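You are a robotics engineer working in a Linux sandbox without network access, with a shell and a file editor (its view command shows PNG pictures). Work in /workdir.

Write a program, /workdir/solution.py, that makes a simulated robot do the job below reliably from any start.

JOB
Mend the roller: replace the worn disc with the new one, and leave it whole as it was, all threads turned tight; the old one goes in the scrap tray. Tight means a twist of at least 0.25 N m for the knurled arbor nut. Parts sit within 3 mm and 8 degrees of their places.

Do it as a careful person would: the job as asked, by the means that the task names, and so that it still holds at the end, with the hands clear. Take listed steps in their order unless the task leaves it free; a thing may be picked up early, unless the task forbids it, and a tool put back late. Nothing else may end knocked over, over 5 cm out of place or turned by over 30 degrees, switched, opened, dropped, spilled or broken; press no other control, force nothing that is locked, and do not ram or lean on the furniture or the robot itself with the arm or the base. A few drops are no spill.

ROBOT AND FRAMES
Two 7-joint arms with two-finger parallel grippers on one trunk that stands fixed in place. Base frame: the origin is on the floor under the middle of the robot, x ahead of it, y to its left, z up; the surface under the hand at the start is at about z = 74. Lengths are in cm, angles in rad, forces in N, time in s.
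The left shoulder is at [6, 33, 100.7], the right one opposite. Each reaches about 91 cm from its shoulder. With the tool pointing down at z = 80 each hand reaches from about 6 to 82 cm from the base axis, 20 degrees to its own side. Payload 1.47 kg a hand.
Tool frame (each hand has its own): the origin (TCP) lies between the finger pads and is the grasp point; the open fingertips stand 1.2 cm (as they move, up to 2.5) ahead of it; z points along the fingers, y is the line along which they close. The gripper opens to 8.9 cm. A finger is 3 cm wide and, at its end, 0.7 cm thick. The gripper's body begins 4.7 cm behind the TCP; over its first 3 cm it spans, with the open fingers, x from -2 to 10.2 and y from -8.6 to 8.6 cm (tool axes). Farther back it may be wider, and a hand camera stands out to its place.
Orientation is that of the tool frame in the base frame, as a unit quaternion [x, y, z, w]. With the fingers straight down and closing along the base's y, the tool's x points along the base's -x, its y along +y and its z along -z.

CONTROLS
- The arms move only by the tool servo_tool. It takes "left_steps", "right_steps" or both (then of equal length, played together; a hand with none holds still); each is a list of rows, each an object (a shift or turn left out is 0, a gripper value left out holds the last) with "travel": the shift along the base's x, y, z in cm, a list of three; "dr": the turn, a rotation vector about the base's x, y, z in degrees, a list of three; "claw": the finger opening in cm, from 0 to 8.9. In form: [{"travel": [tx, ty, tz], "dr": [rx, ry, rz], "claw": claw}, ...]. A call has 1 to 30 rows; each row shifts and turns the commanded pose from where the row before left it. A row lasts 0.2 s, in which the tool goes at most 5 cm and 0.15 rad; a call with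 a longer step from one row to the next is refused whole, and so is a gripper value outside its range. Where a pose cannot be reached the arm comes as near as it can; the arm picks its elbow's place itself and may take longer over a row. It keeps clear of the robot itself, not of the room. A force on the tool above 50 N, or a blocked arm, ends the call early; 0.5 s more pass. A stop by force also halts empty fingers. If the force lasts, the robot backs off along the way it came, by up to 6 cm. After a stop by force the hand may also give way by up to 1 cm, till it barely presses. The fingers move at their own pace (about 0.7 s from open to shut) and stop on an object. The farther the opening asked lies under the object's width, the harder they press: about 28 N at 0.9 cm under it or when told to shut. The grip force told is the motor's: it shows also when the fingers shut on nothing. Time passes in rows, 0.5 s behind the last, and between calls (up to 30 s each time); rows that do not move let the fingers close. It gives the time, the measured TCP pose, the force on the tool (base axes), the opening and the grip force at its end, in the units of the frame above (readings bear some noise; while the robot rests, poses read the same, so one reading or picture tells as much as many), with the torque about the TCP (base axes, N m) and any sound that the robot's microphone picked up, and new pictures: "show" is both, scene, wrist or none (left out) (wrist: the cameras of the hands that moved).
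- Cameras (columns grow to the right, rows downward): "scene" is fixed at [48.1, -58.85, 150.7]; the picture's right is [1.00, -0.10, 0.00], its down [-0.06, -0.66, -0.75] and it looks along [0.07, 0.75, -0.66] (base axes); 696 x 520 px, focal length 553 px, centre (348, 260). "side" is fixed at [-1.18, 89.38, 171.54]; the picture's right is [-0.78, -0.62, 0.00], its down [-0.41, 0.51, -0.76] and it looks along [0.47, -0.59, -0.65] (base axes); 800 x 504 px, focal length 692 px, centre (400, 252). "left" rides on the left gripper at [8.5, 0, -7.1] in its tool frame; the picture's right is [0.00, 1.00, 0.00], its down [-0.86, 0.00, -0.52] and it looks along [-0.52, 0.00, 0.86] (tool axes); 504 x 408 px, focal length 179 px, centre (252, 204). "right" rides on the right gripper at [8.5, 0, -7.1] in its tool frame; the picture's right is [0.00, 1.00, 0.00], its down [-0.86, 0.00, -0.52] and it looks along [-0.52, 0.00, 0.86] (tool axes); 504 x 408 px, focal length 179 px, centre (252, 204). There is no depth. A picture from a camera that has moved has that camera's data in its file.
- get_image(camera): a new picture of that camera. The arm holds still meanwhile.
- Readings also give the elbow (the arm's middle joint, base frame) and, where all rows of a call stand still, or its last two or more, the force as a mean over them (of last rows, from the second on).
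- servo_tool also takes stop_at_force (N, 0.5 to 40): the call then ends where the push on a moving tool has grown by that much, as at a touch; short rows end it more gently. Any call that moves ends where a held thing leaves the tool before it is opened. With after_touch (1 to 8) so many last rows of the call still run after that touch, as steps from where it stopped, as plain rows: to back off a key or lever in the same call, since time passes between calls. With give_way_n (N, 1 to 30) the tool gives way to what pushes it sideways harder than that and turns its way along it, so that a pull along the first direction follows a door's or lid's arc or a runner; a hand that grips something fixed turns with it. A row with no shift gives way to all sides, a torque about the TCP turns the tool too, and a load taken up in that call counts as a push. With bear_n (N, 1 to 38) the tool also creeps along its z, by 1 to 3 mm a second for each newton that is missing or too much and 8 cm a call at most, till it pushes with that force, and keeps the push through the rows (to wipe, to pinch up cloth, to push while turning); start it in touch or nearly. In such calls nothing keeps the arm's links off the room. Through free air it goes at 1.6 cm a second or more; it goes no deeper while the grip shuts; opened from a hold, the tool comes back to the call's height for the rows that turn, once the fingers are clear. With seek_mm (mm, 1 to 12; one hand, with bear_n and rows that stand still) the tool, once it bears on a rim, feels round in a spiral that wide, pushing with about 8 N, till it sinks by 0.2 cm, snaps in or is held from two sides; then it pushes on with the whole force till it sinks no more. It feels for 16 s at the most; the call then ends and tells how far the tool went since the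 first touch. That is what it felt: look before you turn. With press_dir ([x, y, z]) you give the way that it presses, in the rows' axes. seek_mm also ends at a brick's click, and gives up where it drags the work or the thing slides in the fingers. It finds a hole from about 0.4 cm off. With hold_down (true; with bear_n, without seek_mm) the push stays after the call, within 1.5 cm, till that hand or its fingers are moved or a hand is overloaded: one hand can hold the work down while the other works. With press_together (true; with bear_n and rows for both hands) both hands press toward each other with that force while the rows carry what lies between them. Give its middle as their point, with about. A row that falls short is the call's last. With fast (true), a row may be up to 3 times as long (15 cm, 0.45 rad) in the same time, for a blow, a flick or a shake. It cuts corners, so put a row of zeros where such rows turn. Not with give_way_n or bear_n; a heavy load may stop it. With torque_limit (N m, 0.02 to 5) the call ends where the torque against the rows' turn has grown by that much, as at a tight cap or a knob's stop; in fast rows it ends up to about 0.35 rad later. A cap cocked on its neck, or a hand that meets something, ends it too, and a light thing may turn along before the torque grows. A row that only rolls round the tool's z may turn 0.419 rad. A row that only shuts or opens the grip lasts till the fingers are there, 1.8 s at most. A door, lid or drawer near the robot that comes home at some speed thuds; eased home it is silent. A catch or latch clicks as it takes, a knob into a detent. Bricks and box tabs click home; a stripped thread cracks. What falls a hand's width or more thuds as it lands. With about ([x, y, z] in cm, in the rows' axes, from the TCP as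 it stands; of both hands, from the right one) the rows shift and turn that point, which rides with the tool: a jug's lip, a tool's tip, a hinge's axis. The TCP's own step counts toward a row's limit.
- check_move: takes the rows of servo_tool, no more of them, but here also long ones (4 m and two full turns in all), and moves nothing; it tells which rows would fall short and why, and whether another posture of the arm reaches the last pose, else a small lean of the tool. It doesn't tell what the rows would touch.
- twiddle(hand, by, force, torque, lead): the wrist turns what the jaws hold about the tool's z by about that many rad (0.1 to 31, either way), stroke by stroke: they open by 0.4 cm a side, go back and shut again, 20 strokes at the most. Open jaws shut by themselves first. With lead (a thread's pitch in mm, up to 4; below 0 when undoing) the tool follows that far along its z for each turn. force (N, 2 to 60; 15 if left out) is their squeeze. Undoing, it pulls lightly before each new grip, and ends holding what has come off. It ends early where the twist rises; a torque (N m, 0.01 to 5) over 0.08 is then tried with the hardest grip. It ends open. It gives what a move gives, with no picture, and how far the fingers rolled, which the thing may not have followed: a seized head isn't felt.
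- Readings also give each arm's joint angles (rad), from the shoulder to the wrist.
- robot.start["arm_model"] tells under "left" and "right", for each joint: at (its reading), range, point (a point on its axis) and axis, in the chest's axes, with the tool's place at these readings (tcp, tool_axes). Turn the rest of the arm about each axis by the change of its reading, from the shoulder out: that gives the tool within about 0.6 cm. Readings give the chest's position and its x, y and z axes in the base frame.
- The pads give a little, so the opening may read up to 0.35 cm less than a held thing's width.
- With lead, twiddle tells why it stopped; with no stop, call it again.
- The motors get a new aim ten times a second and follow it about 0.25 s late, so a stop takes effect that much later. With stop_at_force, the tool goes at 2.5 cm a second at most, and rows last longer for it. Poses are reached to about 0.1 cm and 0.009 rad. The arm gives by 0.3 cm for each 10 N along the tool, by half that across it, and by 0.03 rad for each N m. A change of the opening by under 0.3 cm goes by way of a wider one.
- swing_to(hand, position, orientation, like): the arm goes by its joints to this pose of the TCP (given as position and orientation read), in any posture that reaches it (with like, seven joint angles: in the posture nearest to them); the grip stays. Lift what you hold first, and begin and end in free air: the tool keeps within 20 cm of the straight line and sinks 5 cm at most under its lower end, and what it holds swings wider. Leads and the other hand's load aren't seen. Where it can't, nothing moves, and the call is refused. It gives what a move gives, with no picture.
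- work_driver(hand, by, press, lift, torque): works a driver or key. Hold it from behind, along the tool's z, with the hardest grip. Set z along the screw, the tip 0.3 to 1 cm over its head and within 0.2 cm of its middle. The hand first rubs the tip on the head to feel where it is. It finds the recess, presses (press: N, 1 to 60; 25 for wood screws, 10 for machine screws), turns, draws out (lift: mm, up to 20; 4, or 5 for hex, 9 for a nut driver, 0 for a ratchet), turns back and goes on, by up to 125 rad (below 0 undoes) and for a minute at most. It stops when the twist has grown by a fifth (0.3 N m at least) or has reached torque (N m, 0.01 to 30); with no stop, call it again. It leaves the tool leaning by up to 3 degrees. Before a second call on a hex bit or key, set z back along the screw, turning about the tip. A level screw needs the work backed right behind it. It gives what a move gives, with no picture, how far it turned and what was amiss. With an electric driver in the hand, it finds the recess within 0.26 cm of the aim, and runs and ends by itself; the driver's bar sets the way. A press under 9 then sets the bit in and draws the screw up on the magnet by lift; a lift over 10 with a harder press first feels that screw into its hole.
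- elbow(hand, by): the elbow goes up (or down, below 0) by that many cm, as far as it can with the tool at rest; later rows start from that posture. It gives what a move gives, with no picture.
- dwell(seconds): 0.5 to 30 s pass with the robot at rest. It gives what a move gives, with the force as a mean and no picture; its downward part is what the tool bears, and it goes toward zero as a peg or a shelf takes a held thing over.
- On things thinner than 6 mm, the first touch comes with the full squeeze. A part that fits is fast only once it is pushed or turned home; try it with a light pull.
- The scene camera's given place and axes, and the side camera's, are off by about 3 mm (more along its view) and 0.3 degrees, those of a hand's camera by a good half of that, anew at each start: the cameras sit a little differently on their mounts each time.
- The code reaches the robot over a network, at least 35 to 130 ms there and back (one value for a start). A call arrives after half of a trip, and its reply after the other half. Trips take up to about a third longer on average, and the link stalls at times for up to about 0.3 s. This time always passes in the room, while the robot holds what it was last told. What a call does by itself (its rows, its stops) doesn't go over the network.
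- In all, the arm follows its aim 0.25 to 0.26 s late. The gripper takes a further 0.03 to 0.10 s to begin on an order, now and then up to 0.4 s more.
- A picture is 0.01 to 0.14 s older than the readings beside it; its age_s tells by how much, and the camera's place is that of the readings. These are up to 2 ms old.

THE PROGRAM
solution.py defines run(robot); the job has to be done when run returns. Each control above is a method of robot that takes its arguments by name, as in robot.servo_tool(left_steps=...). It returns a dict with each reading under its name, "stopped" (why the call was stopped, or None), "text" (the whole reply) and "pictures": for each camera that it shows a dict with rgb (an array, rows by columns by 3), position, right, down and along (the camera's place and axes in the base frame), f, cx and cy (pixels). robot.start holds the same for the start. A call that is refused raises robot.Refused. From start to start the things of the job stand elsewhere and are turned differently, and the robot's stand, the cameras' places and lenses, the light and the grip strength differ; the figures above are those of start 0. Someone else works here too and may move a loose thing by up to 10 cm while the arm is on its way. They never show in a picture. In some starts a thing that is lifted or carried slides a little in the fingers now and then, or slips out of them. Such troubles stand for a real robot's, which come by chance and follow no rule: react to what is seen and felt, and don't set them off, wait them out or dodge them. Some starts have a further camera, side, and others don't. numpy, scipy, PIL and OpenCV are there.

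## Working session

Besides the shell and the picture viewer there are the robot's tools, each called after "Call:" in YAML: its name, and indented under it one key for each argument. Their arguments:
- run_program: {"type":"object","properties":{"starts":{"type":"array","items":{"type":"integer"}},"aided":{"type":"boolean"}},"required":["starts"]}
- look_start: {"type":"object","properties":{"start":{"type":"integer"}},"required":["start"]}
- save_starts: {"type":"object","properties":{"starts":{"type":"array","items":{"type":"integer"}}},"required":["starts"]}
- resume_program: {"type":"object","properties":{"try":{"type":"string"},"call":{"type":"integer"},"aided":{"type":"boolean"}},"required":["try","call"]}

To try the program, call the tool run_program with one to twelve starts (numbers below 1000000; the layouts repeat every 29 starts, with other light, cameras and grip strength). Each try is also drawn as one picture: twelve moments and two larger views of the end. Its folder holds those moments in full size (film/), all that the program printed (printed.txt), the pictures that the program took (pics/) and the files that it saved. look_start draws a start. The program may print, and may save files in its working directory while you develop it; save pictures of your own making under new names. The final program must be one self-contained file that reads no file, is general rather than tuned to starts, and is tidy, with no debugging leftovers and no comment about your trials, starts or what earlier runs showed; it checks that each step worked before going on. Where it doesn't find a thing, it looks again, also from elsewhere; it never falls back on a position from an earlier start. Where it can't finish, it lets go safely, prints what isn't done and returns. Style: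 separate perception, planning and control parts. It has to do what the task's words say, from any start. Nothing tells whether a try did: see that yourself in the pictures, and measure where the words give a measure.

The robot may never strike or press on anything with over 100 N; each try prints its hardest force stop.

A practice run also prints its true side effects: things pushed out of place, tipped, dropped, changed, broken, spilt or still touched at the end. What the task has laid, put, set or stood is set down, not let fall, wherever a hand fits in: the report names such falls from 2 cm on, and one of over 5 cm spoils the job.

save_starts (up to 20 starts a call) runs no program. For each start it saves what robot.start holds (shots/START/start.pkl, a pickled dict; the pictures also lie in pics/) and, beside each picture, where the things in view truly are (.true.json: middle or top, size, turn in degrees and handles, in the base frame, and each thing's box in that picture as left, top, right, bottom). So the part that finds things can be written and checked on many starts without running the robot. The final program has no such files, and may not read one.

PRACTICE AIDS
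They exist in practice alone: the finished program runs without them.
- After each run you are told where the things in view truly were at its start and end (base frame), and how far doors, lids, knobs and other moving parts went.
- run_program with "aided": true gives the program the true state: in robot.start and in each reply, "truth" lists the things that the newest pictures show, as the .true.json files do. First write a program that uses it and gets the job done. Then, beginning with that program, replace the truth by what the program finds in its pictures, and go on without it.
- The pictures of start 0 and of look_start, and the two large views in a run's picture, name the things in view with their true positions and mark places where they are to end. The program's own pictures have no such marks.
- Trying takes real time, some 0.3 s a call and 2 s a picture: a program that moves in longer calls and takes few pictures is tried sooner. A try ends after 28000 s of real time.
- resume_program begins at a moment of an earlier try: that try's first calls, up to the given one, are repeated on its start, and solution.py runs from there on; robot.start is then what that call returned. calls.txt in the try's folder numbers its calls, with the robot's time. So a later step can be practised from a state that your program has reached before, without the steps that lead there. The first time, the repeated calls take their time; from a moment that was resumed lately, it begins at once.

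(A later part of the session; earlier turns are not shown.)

```bash
cd /workdir && cat src/e_job.py
```

```text
# --------------------------------------------------------------------------------- the job

TIGHT = 0.5             # N m, twice what is asked
FEELER_GAP = 2.8        # the fingertips pass the hexagon and land on a part's face


class Job:
    def __init__(self, robot):
        self.rig = Rig(robot)
        self.arms = {side: Arm(self.rig, side) for side in SHOULDERS}
        self.layout = self.worker = None
        self.attempt = 0
        self.undone = ["the worn disc is not in the tray", "the new disc is not fitted"]

    def run(self):
        views = self.persist(self.survey)
        self.persist(self.measure_arbor, views)
        spare, = self.layout.parts
        self.undone.append("the roller is not whole and tight")
        waiting, worn = self.take_apart()
        self.persist(self.scrap, worn)
        self.undone.pop(0)
        spare.seat = worn.seat
        worn.seat = None
        self.persist(self.put_on, spare)
        self.undone.pop(0)
        for part in reversed(waiting):
            self.persist(self.put_on, part)
        self.undone.pop(0)

    def persist(self, step, *arguments):
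        """Runs a step, which goes on from wherever things are, again after each mishap."""
        for self.attempt in range(8):
            try:
                return step(*arguments)
            except Mishap as mishap:
                print(f"Trying again: {mishap}.")
        raise Failure(f"the step '{step.__name__.replace('_', ' ')}' failed again and again")

    def leave(self):
        """Sets down what a hand still holds and takes both hands clear."""
        for arm in self.arms.values():
            if arm.load:
                self.persist(self.set_aside, arm.load)
        for arm in self.arms.values():
            self.persist(self.rest, arm)

    # Moving about

    def rise(self, arm):
        if self.layout and arm.pose.p[2] < self.layout.travel_height - 0.3:
            arm.move(within_reach(arm.side, arm.pose.at_height(self.layout.travel_height)))

    def rest(self, arm):
        if length(arm.pose.p - rest_pose(arm.side).p) > 2.0:
            self.rise(arm)
            arm.move(rest_pose(arm.side))

    def travel(self, arm, goal, opening=None):
        """Up, across over the stud's height, and gently down to the goal."""
        for other in self.arms.values():
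            if other is not arm:
                self.rest(other)
        self.rise(arm)
        arm.move(within_reach(arm.side, goal.at_height(self.layout.travel_height)), opening)
        if goal.p[2] < self.layout.travel_height - 0.1:
            arm.lower_to(within_reach(arm.side, goal))

    def go_to_arbor(self, z, opening):
        """Brings the empty working hand onto the arbor's axis, at this height."""
        arm, goal = self.worker, self.layout.arbor_hand(z)
        if length(arm.pose.p[:2] - goal.p[:2]) > 0.5:
            self.travel(arm, goal.at_height(self.layout.travel_height), opening)
        if z > arm.pose.p[2]:
            arm.rise(z - arm.pose.p[2])
        if abs(wrap(goal.turn - arm.pose.turn)) > 0.1:
            arm.move(goal.at_height(arm.pose.p[2]))
        if abs(arm.gap - opening) > 0.3:
            arm.set_fingers(opening)
        if length(arm.pose.p - goal.p) > 0.2:
            arm.lower_to(goal)

    # Finding things

    def survey(self):
        """Finds the roller, the new disc and the tray, with more views if need be; returns the views."""
        pictures = self.rig.robot.start["pictures"]
        views = self.rig.fixed_views(pictures) + [arm.view(pictures[side]) for side, arm in self.arms.items()]
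        grid, vantages = BenchMap(BENCH_Z), survey_poses()
        while True:
            roller, tray = find_roller(grid, views), find_tray(grid, views)
            spare = None if roller is None else find_spare(grid, views, roller)
            if spare is not None and tray is not None:
                break
            side, pose = next(vantages, (None, None))
            if side is None:
                raise Failure("the roller, the new disc and the tray are not all to be seen")
            for arm in self.arms.values():
                self.rest(arm)
            self.arms[side].move(pose)
            views += [self.arms[side].look()] + self.rig.fixed_views()
        spare = Part(DISC, Pose.level([*spare, BENCH_Z + DISC.height]), ON_BENCH)
        self.layout = Layout(np.array([*roller, BENCH_Z + ARBOR_HEIGHT]), tray, [spare], grid)
        self.worker = self.arms[self.layout.nearest_side(roller)]
        return views

    def measure_arbor(self, views):
        """Feels the nut's height, then views the nut from all round to learn its place and the camera's."""
        arm, layout = self.worker, self.layout
        self.travel(arm, layout.arbor_hand(layout.travel_height, (0.0, 1.4, -1.4)[self.attempt % 3]), OPEN)
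        seen = find_part(arm.look(), NUT, Pose.level(layout.arbor), 4.5, height_sd=0.6)
        if seen is None:
            raise Mishap("the nut is not to be seen")
        layout.arbor = seen.pose.p
        top = self.feel_top(layout.arbor[2] + 0.5, 2.0)
        if top is None:
            raise Mishap("the nut is not to be felt")
        layout.arbor = np.append(layout.arbor[:2], top)
        self.go_to_arbor(top + 3.0, OPEN)
        around, found = [], None
        for offset in (-0.8, -2.2, 0.8, 2.2, 1.5, 0.0, -1.5):
            arm.move(layout.arbor_hand(top + 1.9, offset))
            around.append(arm.look())
            found = len(around) >= 4 and calibrate(around, layout.arbor)
            if found:
                break
        if not found:
            raise Mishap("the views of the nut do not agree")
        arm.eye, layout.arbor = found
        layout.note_axis(Pose.level(layout.arbor))
        layout.grid = BenchMap(layout.bench)
        layout.tray = layout.tray.at_height(layout.bench + TRAY_FLOOR)
        spare, = layout.parts
        spare.pose = spare.pose.at_height(layout.bench + DISC.height)
        known = [(layout.arbor[:2], PLATE_RADIUS + 2), (spare.pose.p[:2], DISC.extent + 2), (layout.tray.p[:2], 14.0)]
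        layout.open_map = open_bench(layout.grid, views + around, known)

    def feel_top(self, expected, beyond):
        """The height of the uppermost face on the arbor, by touch; None if it is lower than `beyond` allows."""
        arm, reach = self.worker, finger_reach(FEELER_GAP)
        start = max(expected + reach + 0.8, min(arm.pose.p[2], self.layout.travel_height))
        if length(arm.pose.p[:2] - self.layout.arbor[:2]) > 0.5:
            start = self.layout.travel_height
        self.go_to_arbor(start, FEELER_GAP)
        if not arm.feel_down(self.layout.arbor_hand(expected + reach), beyond):
            return None
        top = arm.pose.p[2] - reach
        arm.rise(0.6)
        return top

    def sight(self, view, part, reach):
        """Looks for a part that lies on the bench or in the tray, and notes its pose; tells whether it is seen."""
        layout = self.layout
        others = [other.pose.p[:2] for other in layout.parts if other is not part and other.where == ON_BENCH]

        def allowed(pose):
            return np.all(length(np.array(others + [layout.arbor[:2]]) - pose.p[:2]) > 3.5)

        for floor in (layout.bench, layout.tray.p[2]):
            plane = Pose.level([*part.pose.p[:2], floor + part.kind.height])
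            seen = find_part(view, part.kind, plane, reach, allowed=allowed)
            if seen and (floor > layout.bench) == (np.abs(layout.tray.inverse().apply(seen.pose.p)[:2]).max() < 7.0):
                part.pose, part.where = seen.pose, ON_BENCH
                return True
        return False

    def search(self, part):
        """Finds a lost part again, on the arbor by touch or on the bench by sight."""
        for arm in self.arms.values():
            self.rise(arm)
        over_arbor = length(part.pose.p[:2] - self.layout.arbor[:2]) < 1.0
        if over_arbor and self.felt_on_arbor(part):
            return
        for side, pose in self.layout.search_poses(part):
            self.travel(self.arms[side], pose, OPEN)
            if self.sight(self.arms[side].look(), part, 35.0):
                return
        if over_arbor or not self.felt_on_arbor(part):
            raise Failure(f"the {part.kind.name} is nowhere to be seen")

    def felt_on_arbor(self, part):
        top = None if part.seat is None else self.feel_top(part.seat, 0.55)
        if top is not None:
            part.pose, part.where = Pose.level([*self.layout.arbor[:2], top]), ON_ARBOR
        return top is not None

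    # Taking apart

    def take_apart(self):
        """Clears the arbor down to the worn disc; returns the parts that wait on the bench, and that disc."""
        waiting, top = [], self.layout.arbor[2]
        for kind in (NUT, FLANGE, DISC, SPACER, DISC):
            part = Part(kind, Pose.level([*self.layout.arbor[:2], top]), ON_ARBOR, seat=top)
            self.layout.parts.append(part)
            if kind is DISC and self.persist(self.is_worn, part):
                part.kind = WORN
                return waiting, part
            self.persist(self.set_aside, part)
            waiting.append(part)
            top -= kind.height
        raise Failure("no worn disc is within reach of the fingers")

    def is_worn(self, part):
        self.go_to_arbor(part.seat + 4.5, part.kind.opening)
        return has_red_hub(self.worker.look(), part.pose)

    def set_aside(self, part):
        if part.where == LOST:
            self.search(part)
        if part.where == ON_ARBOR:
            self.take_off(part)
        for arm in self.arms.values():
            if arm.load is part:
                self.put_down(arm, self.layout.free_spot([arm.side], part), self.layout.bench)

    def grip_on_arbor(self, part):
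        height = grip_height(part.kind, part.pose.p[2])
        self.go_to_arbor(height, part.kind.opening)
        self.worker.settle(self.layout.arbor_hand(height))
        self.worker.take(part, part.pose)

    def take_off(self, part):
        """Draws the uppermost part off the arbor, and learns from it how the arbor stands."""
        arm, layout, kind = self.worker, self.layout, part.kind
        if kind is NUT:
            self.unscrew(part)
        else:
            self.grip_on_arbor(part)
        gripped, nominal = arm.pose, arm.grip
        if not arm.slide(layout.arbor[2] + 0.4 + kind.height - (gripped @ nominal).p[2]):
            arm.slide(gripped.p[2] - arm.pose.p[2])
            arm.release(LOST)
            raise Mishap(f"the {kind.name} sticks on the arbor")
        view = arm.look()
        firm = find_part(view, kind, view.tool @ nominal, 0.6, coloured=False)
        if firm and length(firm.pose.p - (view.tool @ nominal).p) < 0.2:
            arm.grip = view.tool.inverse() @ firm.pose
        held = find_held(view, kind, arm.grip)
        if held is None:
            return
        if kind.hexagonal and (view.tool @ held).tilt < 0.05:
            layout.hexagon_turns.append((gripped @ held).turn)
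            if length(held.p - nominal.p) < 0.2:
                layout.note_axis(gripped @ held)
        arm.grip = held

    def unscrew(self, nut):
        """Turns the nut out till a light pull lifts it; ends holding it."""
        arm = self.worker
        for _ in range(5):
            thread_left = nut.seat + THREAD_START - nut.pose.p[2]
            if thread_left < 0.2:
                self.grip_on_arbor(nut)
                if arm.approach(arm.pose.shifted(0.6 * UP), step=0.1, guard=8.0):
                    return
                arm.release(ON_ARBOR)
            self.go_to_arbor(grip_height(NUT, nut.pose.p[2] + 0.1), NUT.opening)
            grip = arm.pose.inverse() @ nut.pose
            arm.twiddle(max(thread_left, 0.0) + 0.25, torque=1.5)
            if arm.gap < 2 * NUT.radius + 0.3:
                arm.take(nut, arm.pose @ grip)
                return
            self.feel_nut(nut)
        raise Failure("the nut does not come off")

    def feel_nut(self, nut):
        tips = self.worker.pose.p[2] - finger_reach(2 * NUT.radius)
        top = self.feel_top(tips + NUT.grip_depth, 1.3)
        if top is None:
            nut.where = LOST
            raise Mishap("the nut is not on the stud")
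        nut.pose = nut.pose.at_height(top)

    # On the bench

    def pick(self, arm, part):
        """Takes a part from the bench, and looks at it again at each stage of the way down."""
        kind, layout = part.kind, self.layout
        opening = 2 * kind.radius + 2.0

        def grip_position():
            return np.append(part.pose.p[:2], grip_height(kind, part.pose.p[2]))

        hand = layout.bench_hand(arm.side, grip_position(), opening, part, self.attempt)
        self.travel(arm, hand.at_height(layout.bench + HOVER), opening)
        for above, tolerance in ((kind.grip_depth + 1.0, 2.0), (0.0, 0.8), (None, 0.5)):
            expected, view = part.pose.p, arm.look()
            if not (self.sight(view, part, 2.5) or self.sight(view, part, 13.0)):
                part.where = LOST
                raise Mishap(f"the {kind.name} is not where it was")
            if length(part.pose.p - expected) > tolerance:
                raise Mishap(f"the {kind.name} has been moved")
            hand = Pose(hand.R, grip_position())
            if above is not None:
                arm.lower_to(hand.shifted(above * UP))
        arm.settle(hand)
        arm.take(part, part.pose)
        view = arm.look()
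        seen = find_part(view, kind, Pose.level(part.pose.p), 1.0, coloured=False)
        if seen:
            arm.grip = view.tool.inverse() @ seen.pose

    def put_down(self, arm, xy, floor):
        """Sets the held part on a level floor, and lets go only once that bears it."""
        part, layout = arm.load, self.layout
        top = floor + part.kind.height
        hand = layout.bench_hand(arm.side, [*xy, grip_height(part.kind, top)], part.kind.opening, part)
        hand = Pose.level([*xy, top], (hand @ arm.grip).turn) @ arm.grip.inverse()
        if length(arm.pose.p[:2] - xy) > 1.0 or arm.pose.p[2] > layout.bench + HOVER + 0.5:
            self.travel(arm, hand.at_height(layout.bench + HOVER))
        else:
            arm.move(hand.at_height(arm.pose.p[2]))
        if not arm.feel_down(hand, 1.0):
            raise Mishap(f"nothing bears the {part.kind.name}")
        if arm.pose.p[2] > hand.p[2] + 0.85:
            layout.blocked.append(xy)
            raise Mishap(f"something is in the way under the {part.kind.name}")
        arm.release(ON_BENCH)
        part.pose = Pose.level([*part.pose.p[:2], top], part.pose.turn)
        arm.rise(part.kind.grip_depth + 0.7)

    def fetch(self, arm, part):
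        """Brings a loose part into this hand, by way of the other hand and the bench if need be."""
        other, = [other for other in self.arms.values() if other is not arm]
        if part.where == ON_BENCH and not self.layout.reaches(arm.side, part.pose.p):
            if not self.layout.reaches(other.side, part.pose.p):
                raise Failure(f"the {part.kind.name} lies out of reach")
            self.pick(other, part)
        if other.load is part:
            self.put_down(other, self.layout.free_spot(SHOULDERS, part), self.layout.bench)
        if arm.load is not part:
            self.pick(arm, part)

    def look_at_tray(self, arm):
        view = replace(arm.look(), load_radius=arm.load.kind.extent + 0.4 if arm.load else 0.0)
        grid = self.layout.grid
        tray = find_tray(grid, [view]) or find_tray(grid, [view] + self.rig.fixed_views())
        if tray is None:
            raise Mishap("the tray is not to be seen")
        self.layout.tray = tray
        return view

    def scrap(self, worn):
        layout = self.layout
        if worn.where == LOST:
            self.search(worn)
        if worn.where == ON_ARBOR:
            self.take_off(worn)
        if worn.where == ON_BENCH and layout.in_tray(worn):
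            return
        arm = self.worker
        if layout.tray_spot(arm.side) is None:
            arm = self.arms[layout.nearest_side(layout.tray.p)]
        self.fetch(arm, worn)
        for height in (HOVER + 7.0, HOVER):
            over = layout.bench_hand(arm.side, layout.tray.at_height(layout.bench + HOVER).p, 5.4, worn)
            over = within_reach(arm.side, over.at_height(layout.bench + height))
            if length(arm.pose.p[:2] - over.p[:2]) < 3.0 and arm.pose.p[2] < layout.travel_height - 2.0:
                arm.lower_to(Pose(arm.pose.R, over.p))
            else:
                self.travel(arm, over)
            self.look_at_tray(arm)
        spot = layout.tray_spot(arm.side)
        if spot is None:
            raise Mishap("the tray is out of this hand's reach")
        self.put_down(arm, spot, layout.tray.p[2])
        arm.move(within_reach(arm.side, arm.pose.at_height(layout.bench + HOVER + 3.0)), OPEN)
        if not self.sight(self.look_at_tray(arm), worn, 4.0):
            worn.where = LOST
        if worn.where == LOST or not layout.in_tray(worn):
            raise Mishap("the worn disc is not seen in the tray")

    # Putting together

    def put_on(self, part):
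        if part.where == LOST:
            self.search(part)
        if part.where == ON_ARBOR and not self.is_seated(part):
            self.take_off(part)
        if self.worker.load is part:
            self.set_aside(part)
        if part.where != ON_ARBOR:
            self.fetch(self.worker, part)
            self.thread_on(part)
        if not self.is_seated(part):
            raise Mishap(f"the {part.kind.name} is not down on its seat")
        if part.kind is NUT:
            self.tighten(part)

    @staticmethod
    def is_seated(part):
        return part.pose.p[2] < part.seat + (THREAD_START + 0.4 if part.kind is NUT else 0.25)

    def thread_on(self, part):
        """Leads the held part over the stud and down the arbor, lets go, and feels how high it stands."""
        arm, layout, kind = self.worker, self.layout, part.kind
        rest = part.seat + (0.0 if kind.hexagonal else THREAD_START)
        over_stud = layout.arbor[2] + kind.height + 0.5
        self.travel(arm, layout.threading_hand(kind, arm.grip, over_stud + 2.0, 0.0))
        for twist in (0.0, 0.0, 0.035, -0.035):
            self.check_grip(arm)
            if self.enter(part, rest, twist):
                break
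            arm.slide(over_stud - arm.load_pose.p[2])
        else:
            raise Mishap(f"the {kind.name} does not go onto the arbor")
        arm.approach(arm.pose.shifted((rest - 0.5 - arm.load_pose.p[2]) * UP), step=0.1, guard=6.0)
        arm.release(LOST)
        top = self.feel_top(max(part.pose.p[2], rest), max(part.pose.p[2] - rest, 0.0) + 0.55)
        if top is None:
            raise Mishap(f"the {kind.name} is not felt on the arbor")
        part.pose, part.where = Pose.level([*layout.arbor[:2], top]), ON_ARBOR

    @staticmethod
    def check_grip(arm):
        held = find_held(arm.look(), arm.load.kind, arm.grip)
        if held is None or (arm.pose @ held).tilt > 0.2 or held.p[2] > finger_reach(arm.gap) - 0.3:
            raise Mishap(f"the {arm.load.kind.name} does not sit well in the fingers")
        arm.grip = held

    def enter(self, part, rest, twist):
        """Lowers the held part onto the arbor to just over the height `rest`; tells whether it got there."""
        arm, layout, kind = self.worker, self.layout, part.kind
        mouth = layout.arbor[2] + kind.height - (STUD_LENGTH if kind.hexagonal else 0.0)

        def hand(top):
            return layout.threading_hand(kind, arm.grip, top, twist)

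        if not arm.approach(hand(mouth + 1.0), step=0.3, guard=4.0):
            return False
        if not arm.approach(hand(mouth + 0.2), step=0.1, guard=4.0):
            return False
        if arm.slide(max(mouth - 1.2, rest + 0.2) - arm.load_pose.p[2], step=0.08):
            arm.slide(min(rest + 0.4 - arm.load_pose.p[2], 0.0))
        return arm.load_pose.p[2] < rest + 0.55

    def tighten(self, nut):
        arm = self.worker
        for _ in range(4):
            self.go_to_arbor(grip_height(NUT, nut.pose.p[2] + 0.25), NUT.opening)
            tight = arm.twiddle(nut.seat - 0.35 - nut.pose.p[2], torque=TIGHT)
            self.feel_nut(nut)
            if tight and nut.pose.p[2] < nut.seat + 0.15:
                return
            if tight:
                self.take_off(nut)
                raise Mishap("the nut bound before it was down")
        raise Failure("the nut does not get tight")


def run(robot):
    job = Job(robot)
    try:
        job.run()
    except Failure as failure:
        print(f"Stopped: {failure}. Not done: {'; '.join(job.undone)}.")
    try:
        job.leave()
    except Failure as failure:
        print(f"The hands could not be cleared: {failure}.")
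    if not job.undone:
        print("The roller is mended and tight, and the worn disc is in the tray.")
```

```bash
cd /workdir && cat dev/tail.py exp/scoop.py; ls dev exp runs
```

```text
# ---- dev hooks
import pickle as _pk, builtins as _b, traceback as _tb, time as _time
_LOG=open('log.txt','a')
def _log(*a):
    _b.print(*a,file=_LOG); _LOG.flush()
def print(*a):
    _b.print(*a); _log('PRINT',*a)
_np=lambda v,n=2:np.round(np.asarray(v,float),n).tolist()
_S={'n':0,'pic':0,'truth':[],'job':None}
class _Proxy:
    def __init__(s,r): s.r=r; s.start=r.start; s.Refused=r.Refused
    def __getattr__(s,name):
        f=getattr(s.r,name)
        def call(**k):
            _S['n']+=1
            try: r=f(**k)
            except Exception as e:
                _log('#%d'%_S['n'],name,'EXC',repr(e)[:300]); raise
            if 'truth' in r: _S['truth']=r['truth']
            if name=='get_image':
                _S['pic']=_S['n']
                j=_S['job']; cam=k['camera']; p=dict(r['pictures'][cam])
                p['rgb']=cv2.imencode('.png',np.asarray(p['rgb']))[1]
                d={'picture':p,'cam':cam,'truth':r.get('truth'),'balance':j.rig.balances[cam]}
                if cam in j.arms:
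                    a=j.arms[cam]; d.update(tool=(a.pose.R,a.pose.p),eye=(a.eye.R,a.eye.p),gap=a.gap,load=a.load and a.load.kind.name)
                _pk.dump(d,open('p%03d.pkl'%_S['n'],'wb'))
                _log('#%d'%_S['n'],'image',cam)
                return r
            if name=='dwell': h=_S.get('h','left')
            else: h=k.get('hand') or ('left' if 'left_steps' in k else 'right'); _S['h']=h
            rows=k.get(h+'_steps',[])
            what=name if not rows else '%dr %s%s'%(len(rows),_np(np.sum([q.get('travel',[0,0,0]) for q in rows],0)),' claw %.1f'%rows[0]['claw'] if 'claw' in rows[0] else '')
            if name=='twiddle': what+=' %.1f'%k['by']
            R=Rotation.from_quat(r[h+'_orientation']).as_matrix()
            ex=[x for x in r['text'].split('\n') if x and not x.startswith(('t:','left_','right_','chest','left joints allow','right joints allow','stopped in','stopped:','truth'))]
            _log('#%d t%.0f %s %s g%s -> p%s h%.1f lean%s F%s gap%.2f q7 %.1f %s %s'%(_S['n'],r['t'],h[0],what,k.get('stop_at_force','-'),r[h+'_position'],np.degrees(np.arctan2(R[1,0],R[0,0])),_np(np.degrees(R[:2,2]),1),r[h+'_force'],r[h+'_finger_gap'],r[h+'_joint angles'][6],('STOP '+r['stopped'][:75]) if r['stopped'] else '',' | '.join(ex)[:200]))
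            return r
        return call
_NAMES={'nut':'knurled arbor nut','flange':'roller flange'}
def _true(kind,p):
    o=[t for t in (_S['truth'] or []) if t['name']==_NAMES.get(kind.name,kind.name) and 'centre' in t]
    if not o: return ''
    t=min(o,key=lambda t:length(np.array(t['centre'])+[0,0,kind.height/2]-p))
    return ' TRUE %s yaw %.0f tilt %s'%(_np(np.array(t['centre'])+[0,0,kind.height/2]),np.degrees(wrap(np.radians(t['yaw']+90),SIXTH)),t['tilt'])
def _pose(q): return '%s turn %.1f tilt %s'%(_np(q.p),np.degrees(wrap(q.turn,SIXTH)),_np(np.degrees(q.R[:2,2]),1))
_fp=find_part
def find_part(view,kind,plane,reach,*a,**k):
    s=_fp(view,kind,plane,reach,*a,**k)
    _log('     find',kind.name,'r%.1f'%reach,a,{q:v for q,v in k.items() if q!='allowed'},'->',(_pose(s.pose)+' sup %.2f'%s.support) if s else 'NONE',_true(kind,(s.pose if s else plane).p))
    return s
_fh=find_held
def find_held(view,kind,grip):
    g=_fh(view,kind,grip)
    _log('     held',_np(grip.p),'->',g and (_np(g.p),_pose(view.tool@g)))
    return g
_ft=find_tray
def find_tray(grid,views):
    t=_ft(grid,views); _log('     tray',len(views),t and (_np(t.p),round(np.degrees(t.turn))),[(q['top'],q['yaw']%90) for q in (_S['truth'] or []) if q['name']=='scrap']); return t
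def _wrap(cls,name):
    f=getattr(cls,name)
    def g(self,*a,**k):
        _log('>>',name,*[getattr(getattr(x,'kind',None),'name',None) or getattr(x,'side',None) or (_np(x) if isinstance(x,(float,np.ndarray)) else '') for x in a])
        r=f(self,*a,**k)
        if name=='feel_top': _log('     top',r and round(r,2))
        if name in('take_off','measure_arbor','survey'): _log('     arbor',_np(self.layout.arbor,3),_np(self.layout.axis_places,3),_np(np.degrees(wrap(np.array(self.layout.hexagon_turns),SIXTH)),1),'eye',_np(self.worker.eye.p,3))
        return r
    g.__name__=name
    setattr(cls,name,g)
for _n in 'survey measure_arbor feel_top search take_off unscrew pick put_down scrap put_on thread_on tighten leave'.split(): _wrap(Job,_n)
_init=Job.__init__
def _i(self,robot): _S['job']=self; _init(self,robot)
Job.__init__=_i
_run=run
def run(robot):
    t0=_time.time(); _S['truth']=robot.start.get('truth')
    try: _run(_Proxy(robot))
    except Exception:
        _log(_tb.format_exc()); raise
    finally: _log('real s',round(_time.time()-t0))

def dirn(a): return np.array([np.cos(a), np.sin(a), 0.0])
def slanted(pose, toward, angle): return Pose(spin(angle*np.cross(-UP, dirn(toward))) @ pose.R, pose.p)
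def tilt_to(arm, goal, step=3.0):
    start = arm.pose; v = spin_vector(goal.R @ start.R.T)
    n = int(np.ceil(1.5*max(length(v)/0.14, length(goal.p-start.p)/step, 1)))
    sh = np.linspace(0,1,n+1); sh = sh*sh*(3-2*sh)
    return arm.play([{"travel": ((goal.p-start.p)*d).tolist(), "dr": np.degrees(v*d).tolist()} for d in np.diff(sh)])
def disc(job):
    for cam in ('scene','left','right'):
        job.rig.picture(cam)
        o=[t for t in _S['truth'] if t['name']=='disc' and length(np.array(t['centre'][:2])-job.layout.arbor[:2])>2]
        if o: return o[0]
def show(job, name, A):
    t=disc(job)
    _log('   ##', name, t and (t['centre'], t['tilt'], t['foot_top_z']), 'q', _np(A.reading('joint angles'),1), 'T', A.reading('ft_torque'))
def check(A, poses):
    rows=[]; last=A.pose
    for q in poses:
        rows.append({"travel":(q.p-last.p).tolist(),"dr":np.degrees(spin_vector(q.R@last.R.T)).tolist()}); last=q
    r=A.rig.robot.r.check_move(**{A.side+'_steps':rows})
    _log('CHECK', {k:v for k,v in r.items() if k not in ('pictures','truth')})
def _exp(robot):
    job = Job(robot); views = job.survey(); lay = job.layout
    known = [(lay.arbor[:2], 11), (lay.parts[0].pose.p[:2], 7), (lay.tray.p[:2], 14.0)]
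    lay.open_map = open_bench(lay.grid, views, known)
    part=lay.parts[0]; A=job.worker; sg=1.0 if A.side=='left' else -1.0
    spot=lay.free_spot([A.side], part); _log('spot',spot)
    for k in range(4):
        t=disc(job)
        if t['tilt']>170: break
        part.pose=Pose.level(np.array(t['centre'])+[0,0,1.1]); part.where=ON_BENCH
        job.persist(job.pick, A, part)
        az=bearing(A.side,spot)+(-1 if spot[1]>lay.arbor[1] else 1)*1.9
        job.travel(A, hand_pose([*spot,99],az))
        A.load=None
        check(A,[slanted(hand_pose([*spot,92],az),az,1.0),slanted(hand_pose([*spot,92],az),az,2.0)])
        tilt_to(A, slanted(hand_pose([*spot,92],az),az,2.0)); A.set_fingers(8.9)
        tilt_to(A, hand_pose([*spot,99],az)); show(job,'dropped',A)
    t=disc(job); c=np.array([*t['centre'][:2],74.0])
    if t['tilt']<170: return
    az=bearing(A.side,c)+(-1 if c[1]>lay.arbor[1] else 1)*1.3
    if dirn(az)@(lay.arbor-c)<0: az-=2*(-1 if c[1]>lay.arbor[1] else 1)*1.3
    hand=-np.sign(wrap(az-bearing(A.side,c)))
    def H(back,height,gap,az,hand):
        R=slanted(hand_pose(c,az+hand*np.pi/2),az,np.pi/4).R
        tip=np.array([0,-np.sign(R[2,1])*gap/2,finger_reach(gap)])
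        return Pose(R,c-back*dirn(az)+height*UP-R@tip)
    G=3.2
    job.travel(A, hand_pose([*H(6.2,0,G,az,hand).p[:2],99],az+hand*np.pi/2),G)
    check(A,[H(6.2,12,G,az,hand),H(6.2,0.5,G,az,hand),H(1,7,G,az,hand)])
    A.move(H(6.2,12,G,az,hand)); A.feel_down(H(6.2,0.5,G,az,hand),0.8); z0=A.pose.p[2]-H(6.2,0.5,G,az,hand).p[2]; _log('touch',z0); show(job,'touched',A)
    A.approach(A.pose.shifted(0.1*UP),step=0.05); A.approach(A.pose.shifted(2.3*dirn(az)),step=0.15,guard=6.0); A.look(); show(job,'under',A)
    p0=A.pose
    for fw,up in ((0.4,1.0),(1.0,2.2),(1.9,3.9),(2.9,5.5)):
        A.approach(p0.shifted(fw*dirn(az)+up*UP),step=0.2,guard=6.0); A.look(); show(job,'lift',A)
    A.set_fingers(0.0); A.look(); show(job,'shut',A)
    A.rise(6.0); show(job,'up',A)
    if A.gap<0.8: return
    A.move(hand_pose([*c[:2],89],az+hand*np.pi/2)); A.look(); show(job,'hanging',A)
    az2=az+np.pi; hand2=-hand
    A.move(H(1.6,10.0,1.2,az2,hand2)); show(job,'swung',A)
    A.approach(H(1.6,5.0,1.2,az2,hand2),step=0.15,guard=4.0); show(job,'rim down',A)
    A.set_fingers(2.0); show(job,'loose',A); A.set_fingers(G); show(job,'open',A)
    for back,h in ((2.6,4.0),(3.4,2.2),(3.8,0.75)):
        A.approach(H(back,h,G,az2,hand2),step=0.2,guard=6.0); show(job,'lower',A)
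    A.approach(H(7.0,0.75,G,az2,hand2),step=0.2,guard=6.0); A.rise(5.0); show(job,'done',A)
def run(robot):
    _S['truth']=robot.start.get('truth')
    try: _exp(_Proxy(robot))
    except Exception: _log(_tb.format_exc())
dev:
__pycache__
col.py
geo.py
hull.py
kin.py
mont.py
ortho.py
pm.py
rect.py
t_fall.py
t_far.py
t_fit.py
t_fit2.py
t_plan.py
t_reg.py
t_show.py
t_survey.py
tail.py
xlib.py

exp:
chord.py
drops.py
scoop.py

runs:
004_start0
005_start0
006_start0
007_start23
008_start0
009_start0
010_start0
013_start0
014_start1
014_start23
014_start3
014_start6
015_start10
015_start11
015_start12
015_start13
015_start14
015_start15
015_start2
015_start4
015_start5
015_start7
015_start8
015_start9
016_start14
016_start2
016_start9
017_start14
017_start2
017_start5
017_start9
018_start0
018_start10
018_start11
018_start13
018_start14
018_start15
018_start2
018_start3
018_start4
018_start5
018_start8
018_start9
```

```bash
cd /workdir && for s in 8 10 11 12 13; do echo "== $s"; ls runs/015_start$s | head -8 | tr '\n' ' '; echo; grep -n -B4 -A1 "PRINT" runs/015_start$s/log.txt | cut -c1-210 | head -40; done
```

```text
== 8
calls.txt film film.png log.txt p005.pkl p014.pkl p017.pkl p021.pkl 
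343-#249 image right
344-     find flange r1.0 () {'coloured': False} -> [43.05, -33.52, 74.94] turn 26.8 tilt [0.0, 0.0] sup 0.86  TRUE [43.1, -33.5, 75.0] yaw 27 tilt 0
345->> thread_on flange
346-#250 t655 r 12r [0.0, 0.0, 22.46] g- -> p[43.14, -33.48, 88.93] h-12.9 lean[0.7, 0.3] F[0.0, -0.2, 0.9] gap0.00 q7 0.2 STOP stopped in row 8 (right hand): the held thing left the tool; the commanded  
347:PRINT Trying again: the flange slipped out of the fingers.
348->> put_on flange
--
416-#301 image right
417-     find nut r1.0 () {'coloured': False} -> [45.45, 0.58, 75.98] turn -0.4 tilt [0.2, -0.1] sup 0.75  TRUE [45.5, 0.6, 76.0] yaw -8 tilt 0
418->> thread_on nut
419-#302 t740 r 12r [0.0, 0.0, 22.16] g- -> p[45.47, 0.58, 97.01] h40.2 lean[0.4, -0.2] F[0.5, 0.3, 1.5] gap0.00 q7 0.0 STOP stopped in row 12 (right hand): the held thing left the tool; the commanded 
420:PRINT Trying again: the nut slipped out of the fingers.
421->> put_on nut
--
472-#340 t802 r 6r [0.0, 0.0, 2.98] g10.0 -> p[51.52, -17.0, 97.27] h19.6 lean[0.0, 0.0] F[-0.4, 0.1, -0.1] gap5.38 q7 0.0  
473-#341 t803 r 1r [0.0, 0.0, 0.0] claw 2.8 g- -> p[51.51, -17.0, 97.26] h19.6 lean[-0.1, -0.0] F[0.3, 0.1, -0.1] gap2.76 q7 0.0  
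474-#342 t807 r 14r [-0.07, -0.04, -1.33] g4.0 -> p[51.47, -16.9, 95.98] h19.6 lean[-0.1, -0.0] F[0.2, -0.7, 0.4] gap2.76 q7 0.0  
475-     top None
476:PRINT Trying again: the nut is not felt on the arbor.
477->> put_on nut
--
496-     find nut r2.5 () {} -> NONE  TRUE [51.5, -17.0, 93.0] yaw -20 tilt 180
497-     find nut r2.5 () {} -> NONE  TRUE [51.5, -17.0, 93.0] yaw -20 tilt 180
498-     find nut r13.0 () {} -> NONE  TRUE [51.5, -17.0, 93.0] yaw -20 tilt 180
499-     find nut r13.0 () {} -> NONE  TRUE [51.5, -17.0, 93.0] yaw -20 tilt 180
500:PRINT Trying again: the nut is not where it was.
501->> put_on nut
--
526-     find nut r2.5 () {} -> NONE  TRUE [51.5, -17.0, 93.0] yaw -20 tilt 180
527-     find nut r2.5 () {} -> NONE  TRUE [51.5, -17.0, 93.0] yaw -20 tilt 180
528-     find nut r13.0 () {} -> NONE  TRUE [51.5, -17.0, 93.0] yaw -20 tilt 180
529-     find nut r13.0 () {} -> NONE  TRUE [51.5, -17.0, 93.0] yaw -20 tilt 180
530:PRINT Trying again: the nut is not where it was.
531->> put_on nut
--
580-     find nut r2.5 () {} -> NONE  TRUE [51.5, -17.0, 93.0] yaw -20 tilt 180
581-     find nut r2.5 () {} -> NONE  TRUE [51.5, -17.0, 93.0] yaw -20 tilt 180
582-     find nut r13.0 () {} -> NONE  TRUE [51.5, -17.0, 93.0] yaw -20 tilt 180
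583-     find nut r13.0 () {} -> NONE  TRUE [51.5, -17.0, 93.0] yaw -20 tilt 180
584:PRINT Trying again: the nut is not where it was.
== 10
calls.txt film film.png log.txt p006.pkl p016.pkl p019.pkl p023.pkl 
132-     arbor [56.453, 28.032, 92.944] [[56.464, 28.032], [56.475, 27.999], [56.441, 28.033], [56.441, 28.059]] [0.8, 0.5, 0.9] eye [8.603, -0.124, -6.877]
133->> put_down left [45.5, 55.0] 73.94
134-#93 t384 l 2r [0.0, 0.0, 3.06] g- -> p[56.44, 28.01, 98.96] h-5.5 lean[0.2, 0.1] F[-0.4, -0.4, -0.1] gap3.96 q7 -0.0  
135-#94 t388 l 15r [-10.95, 26.97, -0.02] g- -> p[45.37, 55.13, 98.99] h28.8 lean[0.7, 0.4] F[0.3, -0.1, -0.3] gap0.00 q7 0.0  heard: thud
136:PRINT Trying again: the spacer slipped out of the fingers.
137->> search spacer
--
404-     top 92.91
405->> leave
406-#291 t888 l 2r [0.0, 0.0, 2.85] g- -> p[56.42, 28.15, 98.77] h-5.6 lean[-0.1, -0.1] F[-0.5, -0.3, 0.6] gap2.75 q7 0.0  
407-#292 t891 l 11r [-26.42, 9.85, 13.23] g- -> p[29.96, 37.96, 112.29] h11.4 lean[0.1, 0.1] F[0.6, -0.1, 0.8] gap2.75 q7 0.1  
408:PRINT The roller is mended and tight, and the worn disc is in the tray.
409-real s 1131
== 11
calls.txt film film.png log.txt p005.pkl p014.pkl p017.pkl p021.pkl 
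107->> put_down left [43.0, -3.5] 73.94
108-#73 t338 l 2r [0.0, 0.0, 1.82] g- -> p[51.58, 12.9, 98.95] h-23.9 lean[-0.2, 0.4] F[-0.3, 0.2, -2.2] gap3.97 q7 0.0  
109-#74 t341 l 10r [-8.56, -16.42, -0.01] g- -> p[42.96, -3.36, 98.97] h-44.3 lean[-0.4, 0.3] F[-0.2, -0.1, -1.8] gap3.97 q7 0.0  
110-#75 t346 l 30r [0.05, -0.15, -14.57] g5.0 -> p[42.83, -3.51, 88.99] h-44.7 lean[-0.1, 0.7] F[0.9, -0.7, -0.4] gap0.00 q7 0.0 STOP stopped in row 22 (left hand): the held thing left the tool; the commanded  
111:PRINT Trying again: the disc slipped out of the fingers.
112->> search disc
--
156-#104 t404 l 17r [-15.39, 5.19, -0.08] g- -> p[35.89, 18.26, 98.94] h-109.7 lean[-0.4, 0.6] F[-1.1, 0.1, -0.6] gap3.95 q7 -1.4  
157-#105 t411 l 30r [0.11, 0.17, -15.0] g5.0 -> p[35.9, 18.64, 83.83] h-109.7 lean[0.2, 0.5] F[0.3, 1.1, -0.5] gap3.95 q7 -1.4  
158-#106 t412 l 2r [0.01, 0.01, -1.0] g5.0 -> p[35.93, 18.55, 82.97] h-109.7 lean[0.2, 0.5] F[-0.2, -0.4, -0.8] gap3.95 q7 -1.4  
159-#107 t414 l 12r [0.07, -0.11, -5.66] g4.0 -> p[36.0, 18.51, 78.51] h-109.7 lean[-0.2, 0.9] F[0.1, 0.0, 0.1] gap0.01 q7 -1.4 STOP stopped in row 11 (left hand): the held thing left the tool; the commanded  
160:PRINT Trying again: the spacer slipped out of the fingers.
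161->> search spacer
--
280-#195 t568 l dwell g- -> p[51.46, 12.91, 98.17] h-21.1 lean[-0.7, 0.2] F[0.4, -0.5, 0.1] gap3.96 q7 0.1  
281-#196 image left
282-     find spacer r1.5 () {'height_sd': 0.4, 'tilt_sd': 0.1, 'coloured': False} -> [51.27, 12.99, 95.96] turn 2.2 tilt [1.4, -1.0] sup 0.74  TRUE [51.6, 12.9, 96.4] yaw 1 tilt 0
283-     held [-0.04, 0.0, 1.76] -> ([-0.18, -0.01, 2.22], '[51.27, 12.99, 95.96] turn 2.2 tilt [1.4, -1.0]')
284:PRINT Trying again: the spacer does not sit well in the fingers.
285->> put_on spacer
--
349-#246 t661 l dwell g- -> p[37.97, 0.43, 79.56] h-45.5 lean[-0.4, -0.3] F[0.4, 0.5, -0.2] gap5.96 q7 0.1  
350-#247 image left
351-     find disc r2.5 () {} -> [38.13, 0.4, 76.13] turn 2.0 tilt [-0.1, -0.0] sup 0.52  TRUE [38.2, 0.3, 76.2] yaw 2 tilt 180
352-#248 t663 l 4r [0.16, -0.03, -1.78] g5.0 -> p[38.12, 0.37, 78.3] h-45.5 lean[-0.1, 0.0] F[-0.2, 0.2, 1.6] gap5.96 q7 0.2 STOP stopped in row 4 (left hand): the force on the tool changed by as much as w 
353:PRINT Trying again: the left hand met something on its way down.
354->> put_on disc
--
364-#256 t678 l dwell g- -> p[38.25, 0.31, 79.39] h-33.4 lean[-0.1, 0.0] F[-0.4, 0.6, 0.2] gap5.96 q7 0.4  
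365-#257 image left
366-     find disc r2.5 () {} -> [38.13, 0.3, 76.11] turn 2.3 tilt [-0.0, 0.2] sup 0.52 
367-#258 t680 l 4r [-0.12, -0.01, -1.63] g5.0 -> p[38.01, 0.19, 78.34] h-33.5 lean[0.5, -0.0] F[-0.8, -0.7, 1.2] gap5.96 q7 0.4 STOP stopped in row 4 (left hand): the force on the tool changed by as much as w 
368:PRINT Trying again: the left hand met something on its way down.
369->> put_on disc
--
377-     find disc r2.5 () {} -> NONE  TRUE [38.3, 0.2, 76.2] yaw 2 tilt 180
378-     find disc r2.5 () {} -> NONE  TRUE [38.3, 0.2, 76.2] yaw 2 tilt 180
379-     find disc r13.0 () {} -> NONE  TRUE [38.3, 0.2, 76.2] yaw 2 tilt 180
380-     find disc r13.0 () {} -> NONE  TRUE [38.3, 0.2, 76.2] yaw 2 tilt 180
381:PRINT Trying again: the disc is not where it was.
== 12
calls.txt film film.png log.txt p005.pkl p013.pkl p016.pkl p020.pkl 
297-     find spacer r1.0 () {'coloured': False} -> [56.01, 27.52, 75.05] turn 4.7 tilt [0.1, 0.1] sup 0.78  TRUE [56.0, 27.5, 75.0] yaw 4 tilt 0
298->> thread_on spacer
299-#220 t614 l 12r [0.0, 0.0, 22.25] g- -> p[56.05, 27.66, 98.9] h17.9 lean[0.0, 0.0] F[0.6, 0.2, -0.4] gap4.01 q7 0.4  
300-#221 t617 l 13r [10.36, -19.53, 0.04] g- -> p[65.19, 10.07, 98.89] h-39.4 lean[0.1, -0.4] F[-0.4, -0.2, 0.0] gap0.01 q7 -0.3 STOP stopped in row 12 (left hand): the held thing left the tool; the commanded  
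301:PRINT Trying again: the spacer slipped out of the fingers.
302->> put_on spacer
--
486-     top 92.91
487->> leave
488-#358 t1014 l 2r [0.0, 0.0, 2.95] g- -> p[66.63, 8.16, 98.81] h-22.3 lean[0.0, 0.1] F[-0.1, -0.2, -0.5] gap2.79 q7 0.0  
489-#359 t1018 l 17r [-36.63, 29.84, 13.19] g- -> p[29.88, 37.96, 112.14] h11.5 lean[-0.1, -0.0] F[0.2, -0.4, -1.2] gap2.79 q7 0.1  
490:PRINT The roller is mended and tight, and the worn disc is in the tray.
491-real s 1276
== 13
calls.txt film film.png log.txt p005.pkl p014.pkl p017.pkl p021.pkl 
70-     arbor [56.478, 7.993, 92.964] [[56.478, 7.993]] [] eye [8.471, -0.035, -7.134]
71->> put_down left [45.0, 22.5] 73.96
72-#47 t264 l 2r [0.0, 0.0, 2.62] g- -> p[56.48, 8.05, 98.99] h133.6 lean[0.4, -0.0] F[0.3, 0.3, -1.7] gap4.00 q7 2.8  
73-#48 t269 l 22r [-11.31, 14.55, -0.03] g- -> p[45.12, 22.54, 99.07] h21.1 lean[3.4, -0.3] F[0.3, 0.0, -0.4] gap2.91 q7 0.7  heard: thud
74:PRINT Trying again: the nut slipped out of the fingers.
75->> search nut
--
106->> take_off disc
107-#72 t317 l 6r [0.16, 0.04, -2.8] g5.0 -> p[56.44, 7.97, 91.6] h-26.2 lean[-0.0, -0.1] F[-0.8, 0.4, 0.8] gap5.41 q7 0.0  
108-#73 t318 l 1r [0.0, 0.0, 0.0] claw 0.0 g- -> p[56.49, 8.01, 91.63] h-26.2 lean[0.3, 0.2] F[-0.7, 1.2, 0.6] gap4.04 q7 0.0  
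109-#74 t320 l 7r [0.0, 0.0, 2.0] g8.0 -> p[56.5, 7.96, 93.24] h-26.4 lean[0.6, 0.1] F[-3.2, 2.1, 3.5] gap1.50 q7 0.0 STOP stopped in row 6 (left hand): the force on the tool changed by as much as w 
110:PRINT Trying again: the disc slipped out of the fingers.
111->> search disc
112-#75 t322 l 2r [0.0, 0.0, 5.72] g- -> p[56.46, 7.98, 93.54] h-26.3 lean[-0.2, 0.9] F[5.4, -1.6, -4.2] gap1.19 q7 0.0 STOP stopped in row 2 (left hand): the force on the tool passed its limit at 53  stops so 
113:PRINT Trying again: the left hand did not get to where it was sent.
114->> search disc
115-#76 t323 l 2r [0.0, 0.0, 5.42] g- -> p[56.47, 8.0, 93.59] h-26.2 lean[-0.9, 1.2] F[4.8, -2.1, -6.2] gap1.19 q7 0.0 STOP stopped in row 2 (left hand): the force on the tool passed its limit at 54  stops so f
116:PRINT Trying again: the left hand did not get to where it was sent.
117->> search disc
118-#77 t324 l 2r [0.0, 0.0, 5.37] g- -> p[56.37, 8.02, 93.85] h-26.4 lean[-2.1, 1.7] F[5.0, -1.2, -4.2] gap1.19 q7 0.0 STOP stopped in row 2 (left hand): the force on the tool passed its limit at 57  stops so 
119:PRINT Trying again: the left hand did not get to where it was sent.
120->> search disc
121-#78 t325 l 2r [0.0, 0.0, 5.11] g- -> p[56.37, 8.02, 93.88] h-26.4 lean[-2.6, 2.0] F[4.4, -1.9, -5.0] gap1.19 q7 0.0 STOP stopped in row 2 (left hand): the force on the tool passed its limit at 52  stops so 
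122:PRINT Trying again: the left hand did not get to where it was sent.
123->> search disc
124-#79 t326 l 2r [0.0, 0.0, 5.08] g- -> p[56.34, 8.03, 93.93] h-26.5 lean[-3.2, 2.4] F[6.3, -1.4, -5.5] gap1.19 q7 0.0 STOP stopped in row 2 (left hand): the force on the tool passed its limit at 52  stops so 
125:PRINT Trying again: the left hand did not get to where it was sent.
126->> search disc
127-#80 t327 l 2r [0.0, 0.0, 5.03] g- -> p[56.32, 8.05, 94.13] h-26.4 lean[-5.2, 3.6] F[5.9, -3.5, -5.0] gap1.19 q7 0.0 STOP stopped in row 2 (left hand): the force on the tool passed its limit at 56  stops so 
128:PRINT Trying again: the left hand did not get to where it was sent.
129->> search disc
130-#81 t328 l 2r [0.0, 0.0, 4.83] g- -> p[56.3, 8.04, 94.18] h-26.5 lean[-5.9, 4.0] F[4.5, -1.7, -4.7] gap1.19 q7 0.0 STOP stopped in row 2 (left hand): the force on the tool passed its limit at 51  stops so f
131:PRINT Trying again: the left hand did not get to where it was sent.
132:PRINT Stopped: the step 'set aside' failed again and again. Not done: the worn disc is not in the tray; the new disc is not fitted; the roller is not whole and tight.
133->> leave
134-#82 t329 l 2r [0.0, 0.0, 4.78] g- -> p[56.36, 8.05, 94.26] h-26.5 lean[-8.2, 4.9] F[5.5, -2.4, -5.8] gap1.19 q7 0.0 STOP stopped in row 2 (left hand): the arm was blocked (hand on something outsid stops so 
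135:PRINT Trying again: the left hand did not get to where it was sent.
136-#83 t331 l 2r [0.0, 0.0, 4.7] g- -> p[56.42, 8.03, 94.34] h-26.6 lean[-10.4, 5.9] F[6.5, -2.9, -6.2] gap1.19 q7 0.0 STOP stopped in row 2 (left hand): the arm was blocked (hand on something outsid stops so 
137:PRINT Trying again: the left hand did not get to where it was sent.
138-#84 t332 l 2r [0.0, 0.0, 4.62] g- -> p[56.48, 7.98, 94.35] h-26.5 lean[-12.7, 6.9] F[5.5, -2.0, -6.2] gap1.19 q7 0.0 STOP stopped in row 2 (left hand): the arm was blocked (hand on something outsid stops so
```

```bash
cd /workdir && cat dev/t_far.py dev/t_fall.py dev/t_plan.py dev/kin.py | head -220
```

```text
import sys; sys.path[:0]=['.','dev']
from t_fall import *
def far(d):
    S.cv2.setNumThreads(1)
    k=K[d['kind']]; t=d['truth']; v=view(S,load('%s/p%03d'%(d['dir'],d['shots'][0]))); c=np.array(t['centre'])
    name='%s/p%03d %s tilt %d ra %.0f dist %.0f'%(d['dir'][5:],d['shots'][0],k.name,t['tilt'],S.length(c[:2]-d['arbor'][:2]),S.length(c-v.origin))
    oth=np.array([p[:2] for n,p in d['others'] if S.length(p[:2]-d['arbor'][:2])>1]+[d['arbor'][:2]])
    allowed=lambda P:(S.length(P[...,None,:2]-oth).min(-1)>2.0)
    t0=time.time(); f=S.find_fallen([v],k,np.array([*v.origin[:2],74.0]),35.0,allowed)
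    good=[s for s in f if S.length(k.middle(s.pose)[:2]-c[:2])<2.0 and s.support>-5]; bad=[s for s in f if S.length(k.middle(s.pose)[:2]-c[:2])>=2.0]
    g=good[0].support if good else -9; b=bad[0].support if bad else -9
    return k.name,g,b,bool(v.sees(c[None])[0]),name+' good %.2f bad %.2f at %s  %.0fs'%(g,b,bad and (k.middle(bad[0].pose)-d['arbor']*[1,1,0]).round(0).tolist(),time.time()-t0)
if __name__=='__main__':
    with Pool(2) as p: r=p.map(far,list(cases()))
    for k,g,b,seen,txt in r:
        if g<1.5 or b>g-0.5: print('' if seen else 'UNSEEN',txt)
    for k in K:
        s=np.array([x[1:3] for x in r if x[0]==k and x[1]>-5]); print(k,len(s),'good',np.percentile(s[:,0],[0,10,50,100]).round(2),'bad',np.percentile(s[:,1],[50,90,100]).round(2))
import sys,glob,time,pickle,numpy as np
sys.path[:0]=['.','dev']
from pm import load
from t_reg import view
import clean as S
from multiprocessing import Pool
K={k.name:k for k in (S.NUT,S.FLANGE,S.SPACER,S.DISC,S.WORN)}
def cases():
    for f in sorted(glob.glob('runs/018_*/drop*.pk')):
        d=pickle.load(open(f,'rb')); d['dir']=f.rsplit('/',1)[0]
        if np.hypot(*(np.array(d['truth']['centre'][:2])-d['arbor'][:2]))>2 and '%s/p%03d'%(d['dir'].split('start')[1],d['shots'][2]) not in ('11/p235','15/p255','4/p247','9/p060'): yield d
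def err(k,s,t):
    tl=np.degrees(s.pose.tilt); tt=t['tilt']
    if k.reversible: tl,tt=min(tl,180-tl),min(tt,180-tt)
    return k.middle(s.pose)-t['centre'],tl-tt
def close(d):
    S.cv2.setNumThreads(1)
    k=K[d['kind']]; t=d['truth']; vs=[view(S,load('%s/p%03d'%(d['dir'],n))) for n in d['shots'][1:]]
    t0=time.time(); spot=np.array([*t['centre'][:2],74.0])+[0.5,-0.4,0]
    f=S.find_fallen(vs,k,spot,3.0); name='%s/p%03d %s tilt %d'%(d['dir'][5:],d['shots'][2],k.name,t['tilt'])
    if not f: return False,k.name,np.nan,np.nan,name+' NONE'
    e,dt=err(k,f[0],t); ok=S.length(e)<0.3 and abs(dt)<5
    wrong=[s.support for s in f if S.length(err(k,s,t)[0])>0.5 or abs(err(k,s,t)[1])>15]
    w=max(wrong,default=-1)
    return ok,k.name,f[0].support,w,name+' e %s dt %.1f sup %.2f wrong %.2f  %.1fs'%(e.round(2),dt,f[0].support,w,time.time()-t0)
if __name__=='__main__':
    with Pool(2) as p: r=p.map(close,list(cases()))
    for ok,k,s,w,txt in r:
        if not ok or s-w<0.5 or s<2: print(ok,txt)
    for k in K:
        s=np.array([(x[2],x[3]) for x in r if x[1]==k and x[0]]); print(k,len(s),sum(x[1]==k for x in r),'sup',np.percentile(s[:,0],[0,10,50,100]).round(2),'wrong',np.percentile(s[:,1],[50,90,100]).round(2))
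import sys,time,pickle; sys.path.insert(0,'dev')
exec(open('clean.py').read())
from col import truth
class R:
    class Refused(Exception): pass
ims=[]
for s in range(29):
    r=R(); r.start=pickle.load(open(f'shots/{s}/start.pkl','rb')); th=truth(s); t0=time.time()
    j=Job(r); views=j.survey(); L=j.layout
    L.arbor=np.array([*th['worn disc']['centre'][:2],93.]); sp=L.parts[0]
    L.open_map=open_bench(L.grid,views,[(L.arbor[:2],10.5),(sp.pose.p[:2],7),(L.tray.p[:2],14)])
    im=cv2.resize(cv2.applyColorMap(np.clip(L.open_map*10,0,120).astype(np.uint8),cv2.COLORMAP_BONE),None,fx=2,fy=2)
    P=lambda xy:tuple(map(int,((np.array(xy[:2])-L.grid.corner)*4)[::-1]))
    def hand(h,c):
        cv2.polylines(im,[np.array([P(q) for q in h.apply(np.array([[-2.5,8.6,0],[10.5,8.6,0],[10.5,-8.6,0],[-2.5,-8.6,0]]))])],True,c)
    w=j.worker.side; top=93; cl=[]
    for k in (NUT,FLANGE,DISC,SPACER,WORN):
        p=Part(k,Pose.level(L.arbor),IN_HAND,top); L.parts.append(p); top-=k.height
        if k is WORN and L.tray_spot(w) is not None: break
        xy=L.free_spot(SHOULDERS if k is WORN else [w],p); h=L.bench_hand(w,[*xy,grip_height(k,74+k.height)],6,p); cl.append(round(L.clearance(h,6,p),1))
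        p.pose=Pose.level([*xy,74+k.height]); p.where=ON_BENCH
    h=L.bench_hand(w,[*sp.pose.p[:2],77.8],6,sp); hand(h,(0,255,255)); cl.append(round(L.clearance(h,6,sp),1))
    for x,y,rr,_ in L.obstacles(None): cv2.circle(im,P([x,y]),int(rr*4),(0,255,0))
    print(s,w,round(L.travel_height,1),'tray',[L.tray_spot(q) is not None for q in SHOULDERS],cl,[ (np.round(p.pose.p[:2]-L.arbor[:2]).tolist()) for p in L.parts[1:] if p.where==ON_BENCH],round(time.time()-t0,1))
    c=P(L.arbor); im=cv2.copyMakeBorder(im,200,200,200,200,0)[c[1]+200-150:c[1]+200+110,c[0]+200-160:c[0]+200+160][::-1,::-1].copy()
    cv2.putText(im,str(s),(3,14),0,.5,(0,0,255)); ims.append(im)
ims.append(ims[0]*0)
cv2.imwrite('/tmp/z.png',np.vstack([np.hstack(ims[i:i+6]) for i in range(0,30,6)]))
import pickle,numpy as np,json,glob
from scipy.spatial.transform import Rotation as Rot
def fk(m,q):
    R=np.eye(3); t=np.zeros(3); pts=[];ax=[]
    for a,p,q0,qi in zip(m['axis'],m['point'],m['at'],q):
        a=np.array(a)/np.linalg.norm(a);p=np.array(p)
        pts.append(R@p+t); ax.append(R@a)
        Ri=Rot.from_rotvec(a*(qi-q0)).as_matrix()
        t=t+R@(p-Ri@p); R=R@Ri
    return R@np.array(m['tcp'])+t,R@np.array(m['tool_axes']).T,np.array(pts),np.array(ax)
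if __name__=='__main__':
    d=pickle.load(open('shots/0/start.pkl','rb'))
    for h in ('left','right'):
        p,R,pts,ax=fk(d['arm_model'][h],np.zeros(7)); print(np.round(pts,2),np.round(ax,2),p,np.round(R,2))
    def reach(z): return np.sqrt(64.88**2-(z+24.7-100.7)**2)+7.6
    print([ (z,round(reach(z),1)) for z in (77,80,84,90,94,96,98,100,105,110)])
    for s in range(29):
        th={}
        for f in glob.glob(f'shots/{s}/pics/*.true.json'):
            for t in json.load(open(f))['things']:
                n=t['name']
                if n=='disc' and t['centre'][2]<76: n='new'
                th[n]=np.array(t.get('centre',t.get('top')))[:2]
        D=lambda n:'%5.1f %5.1f'%tuple(np.linalg.norm(th[n]-[6,y]) for y in (33,-33))
        print(s,'roller',D('worn disc'),' new',D('new'),' tray',D('scrap'),' leaflet',th.get('leaflet',th['worn disc'])-th['worn disc'])
```

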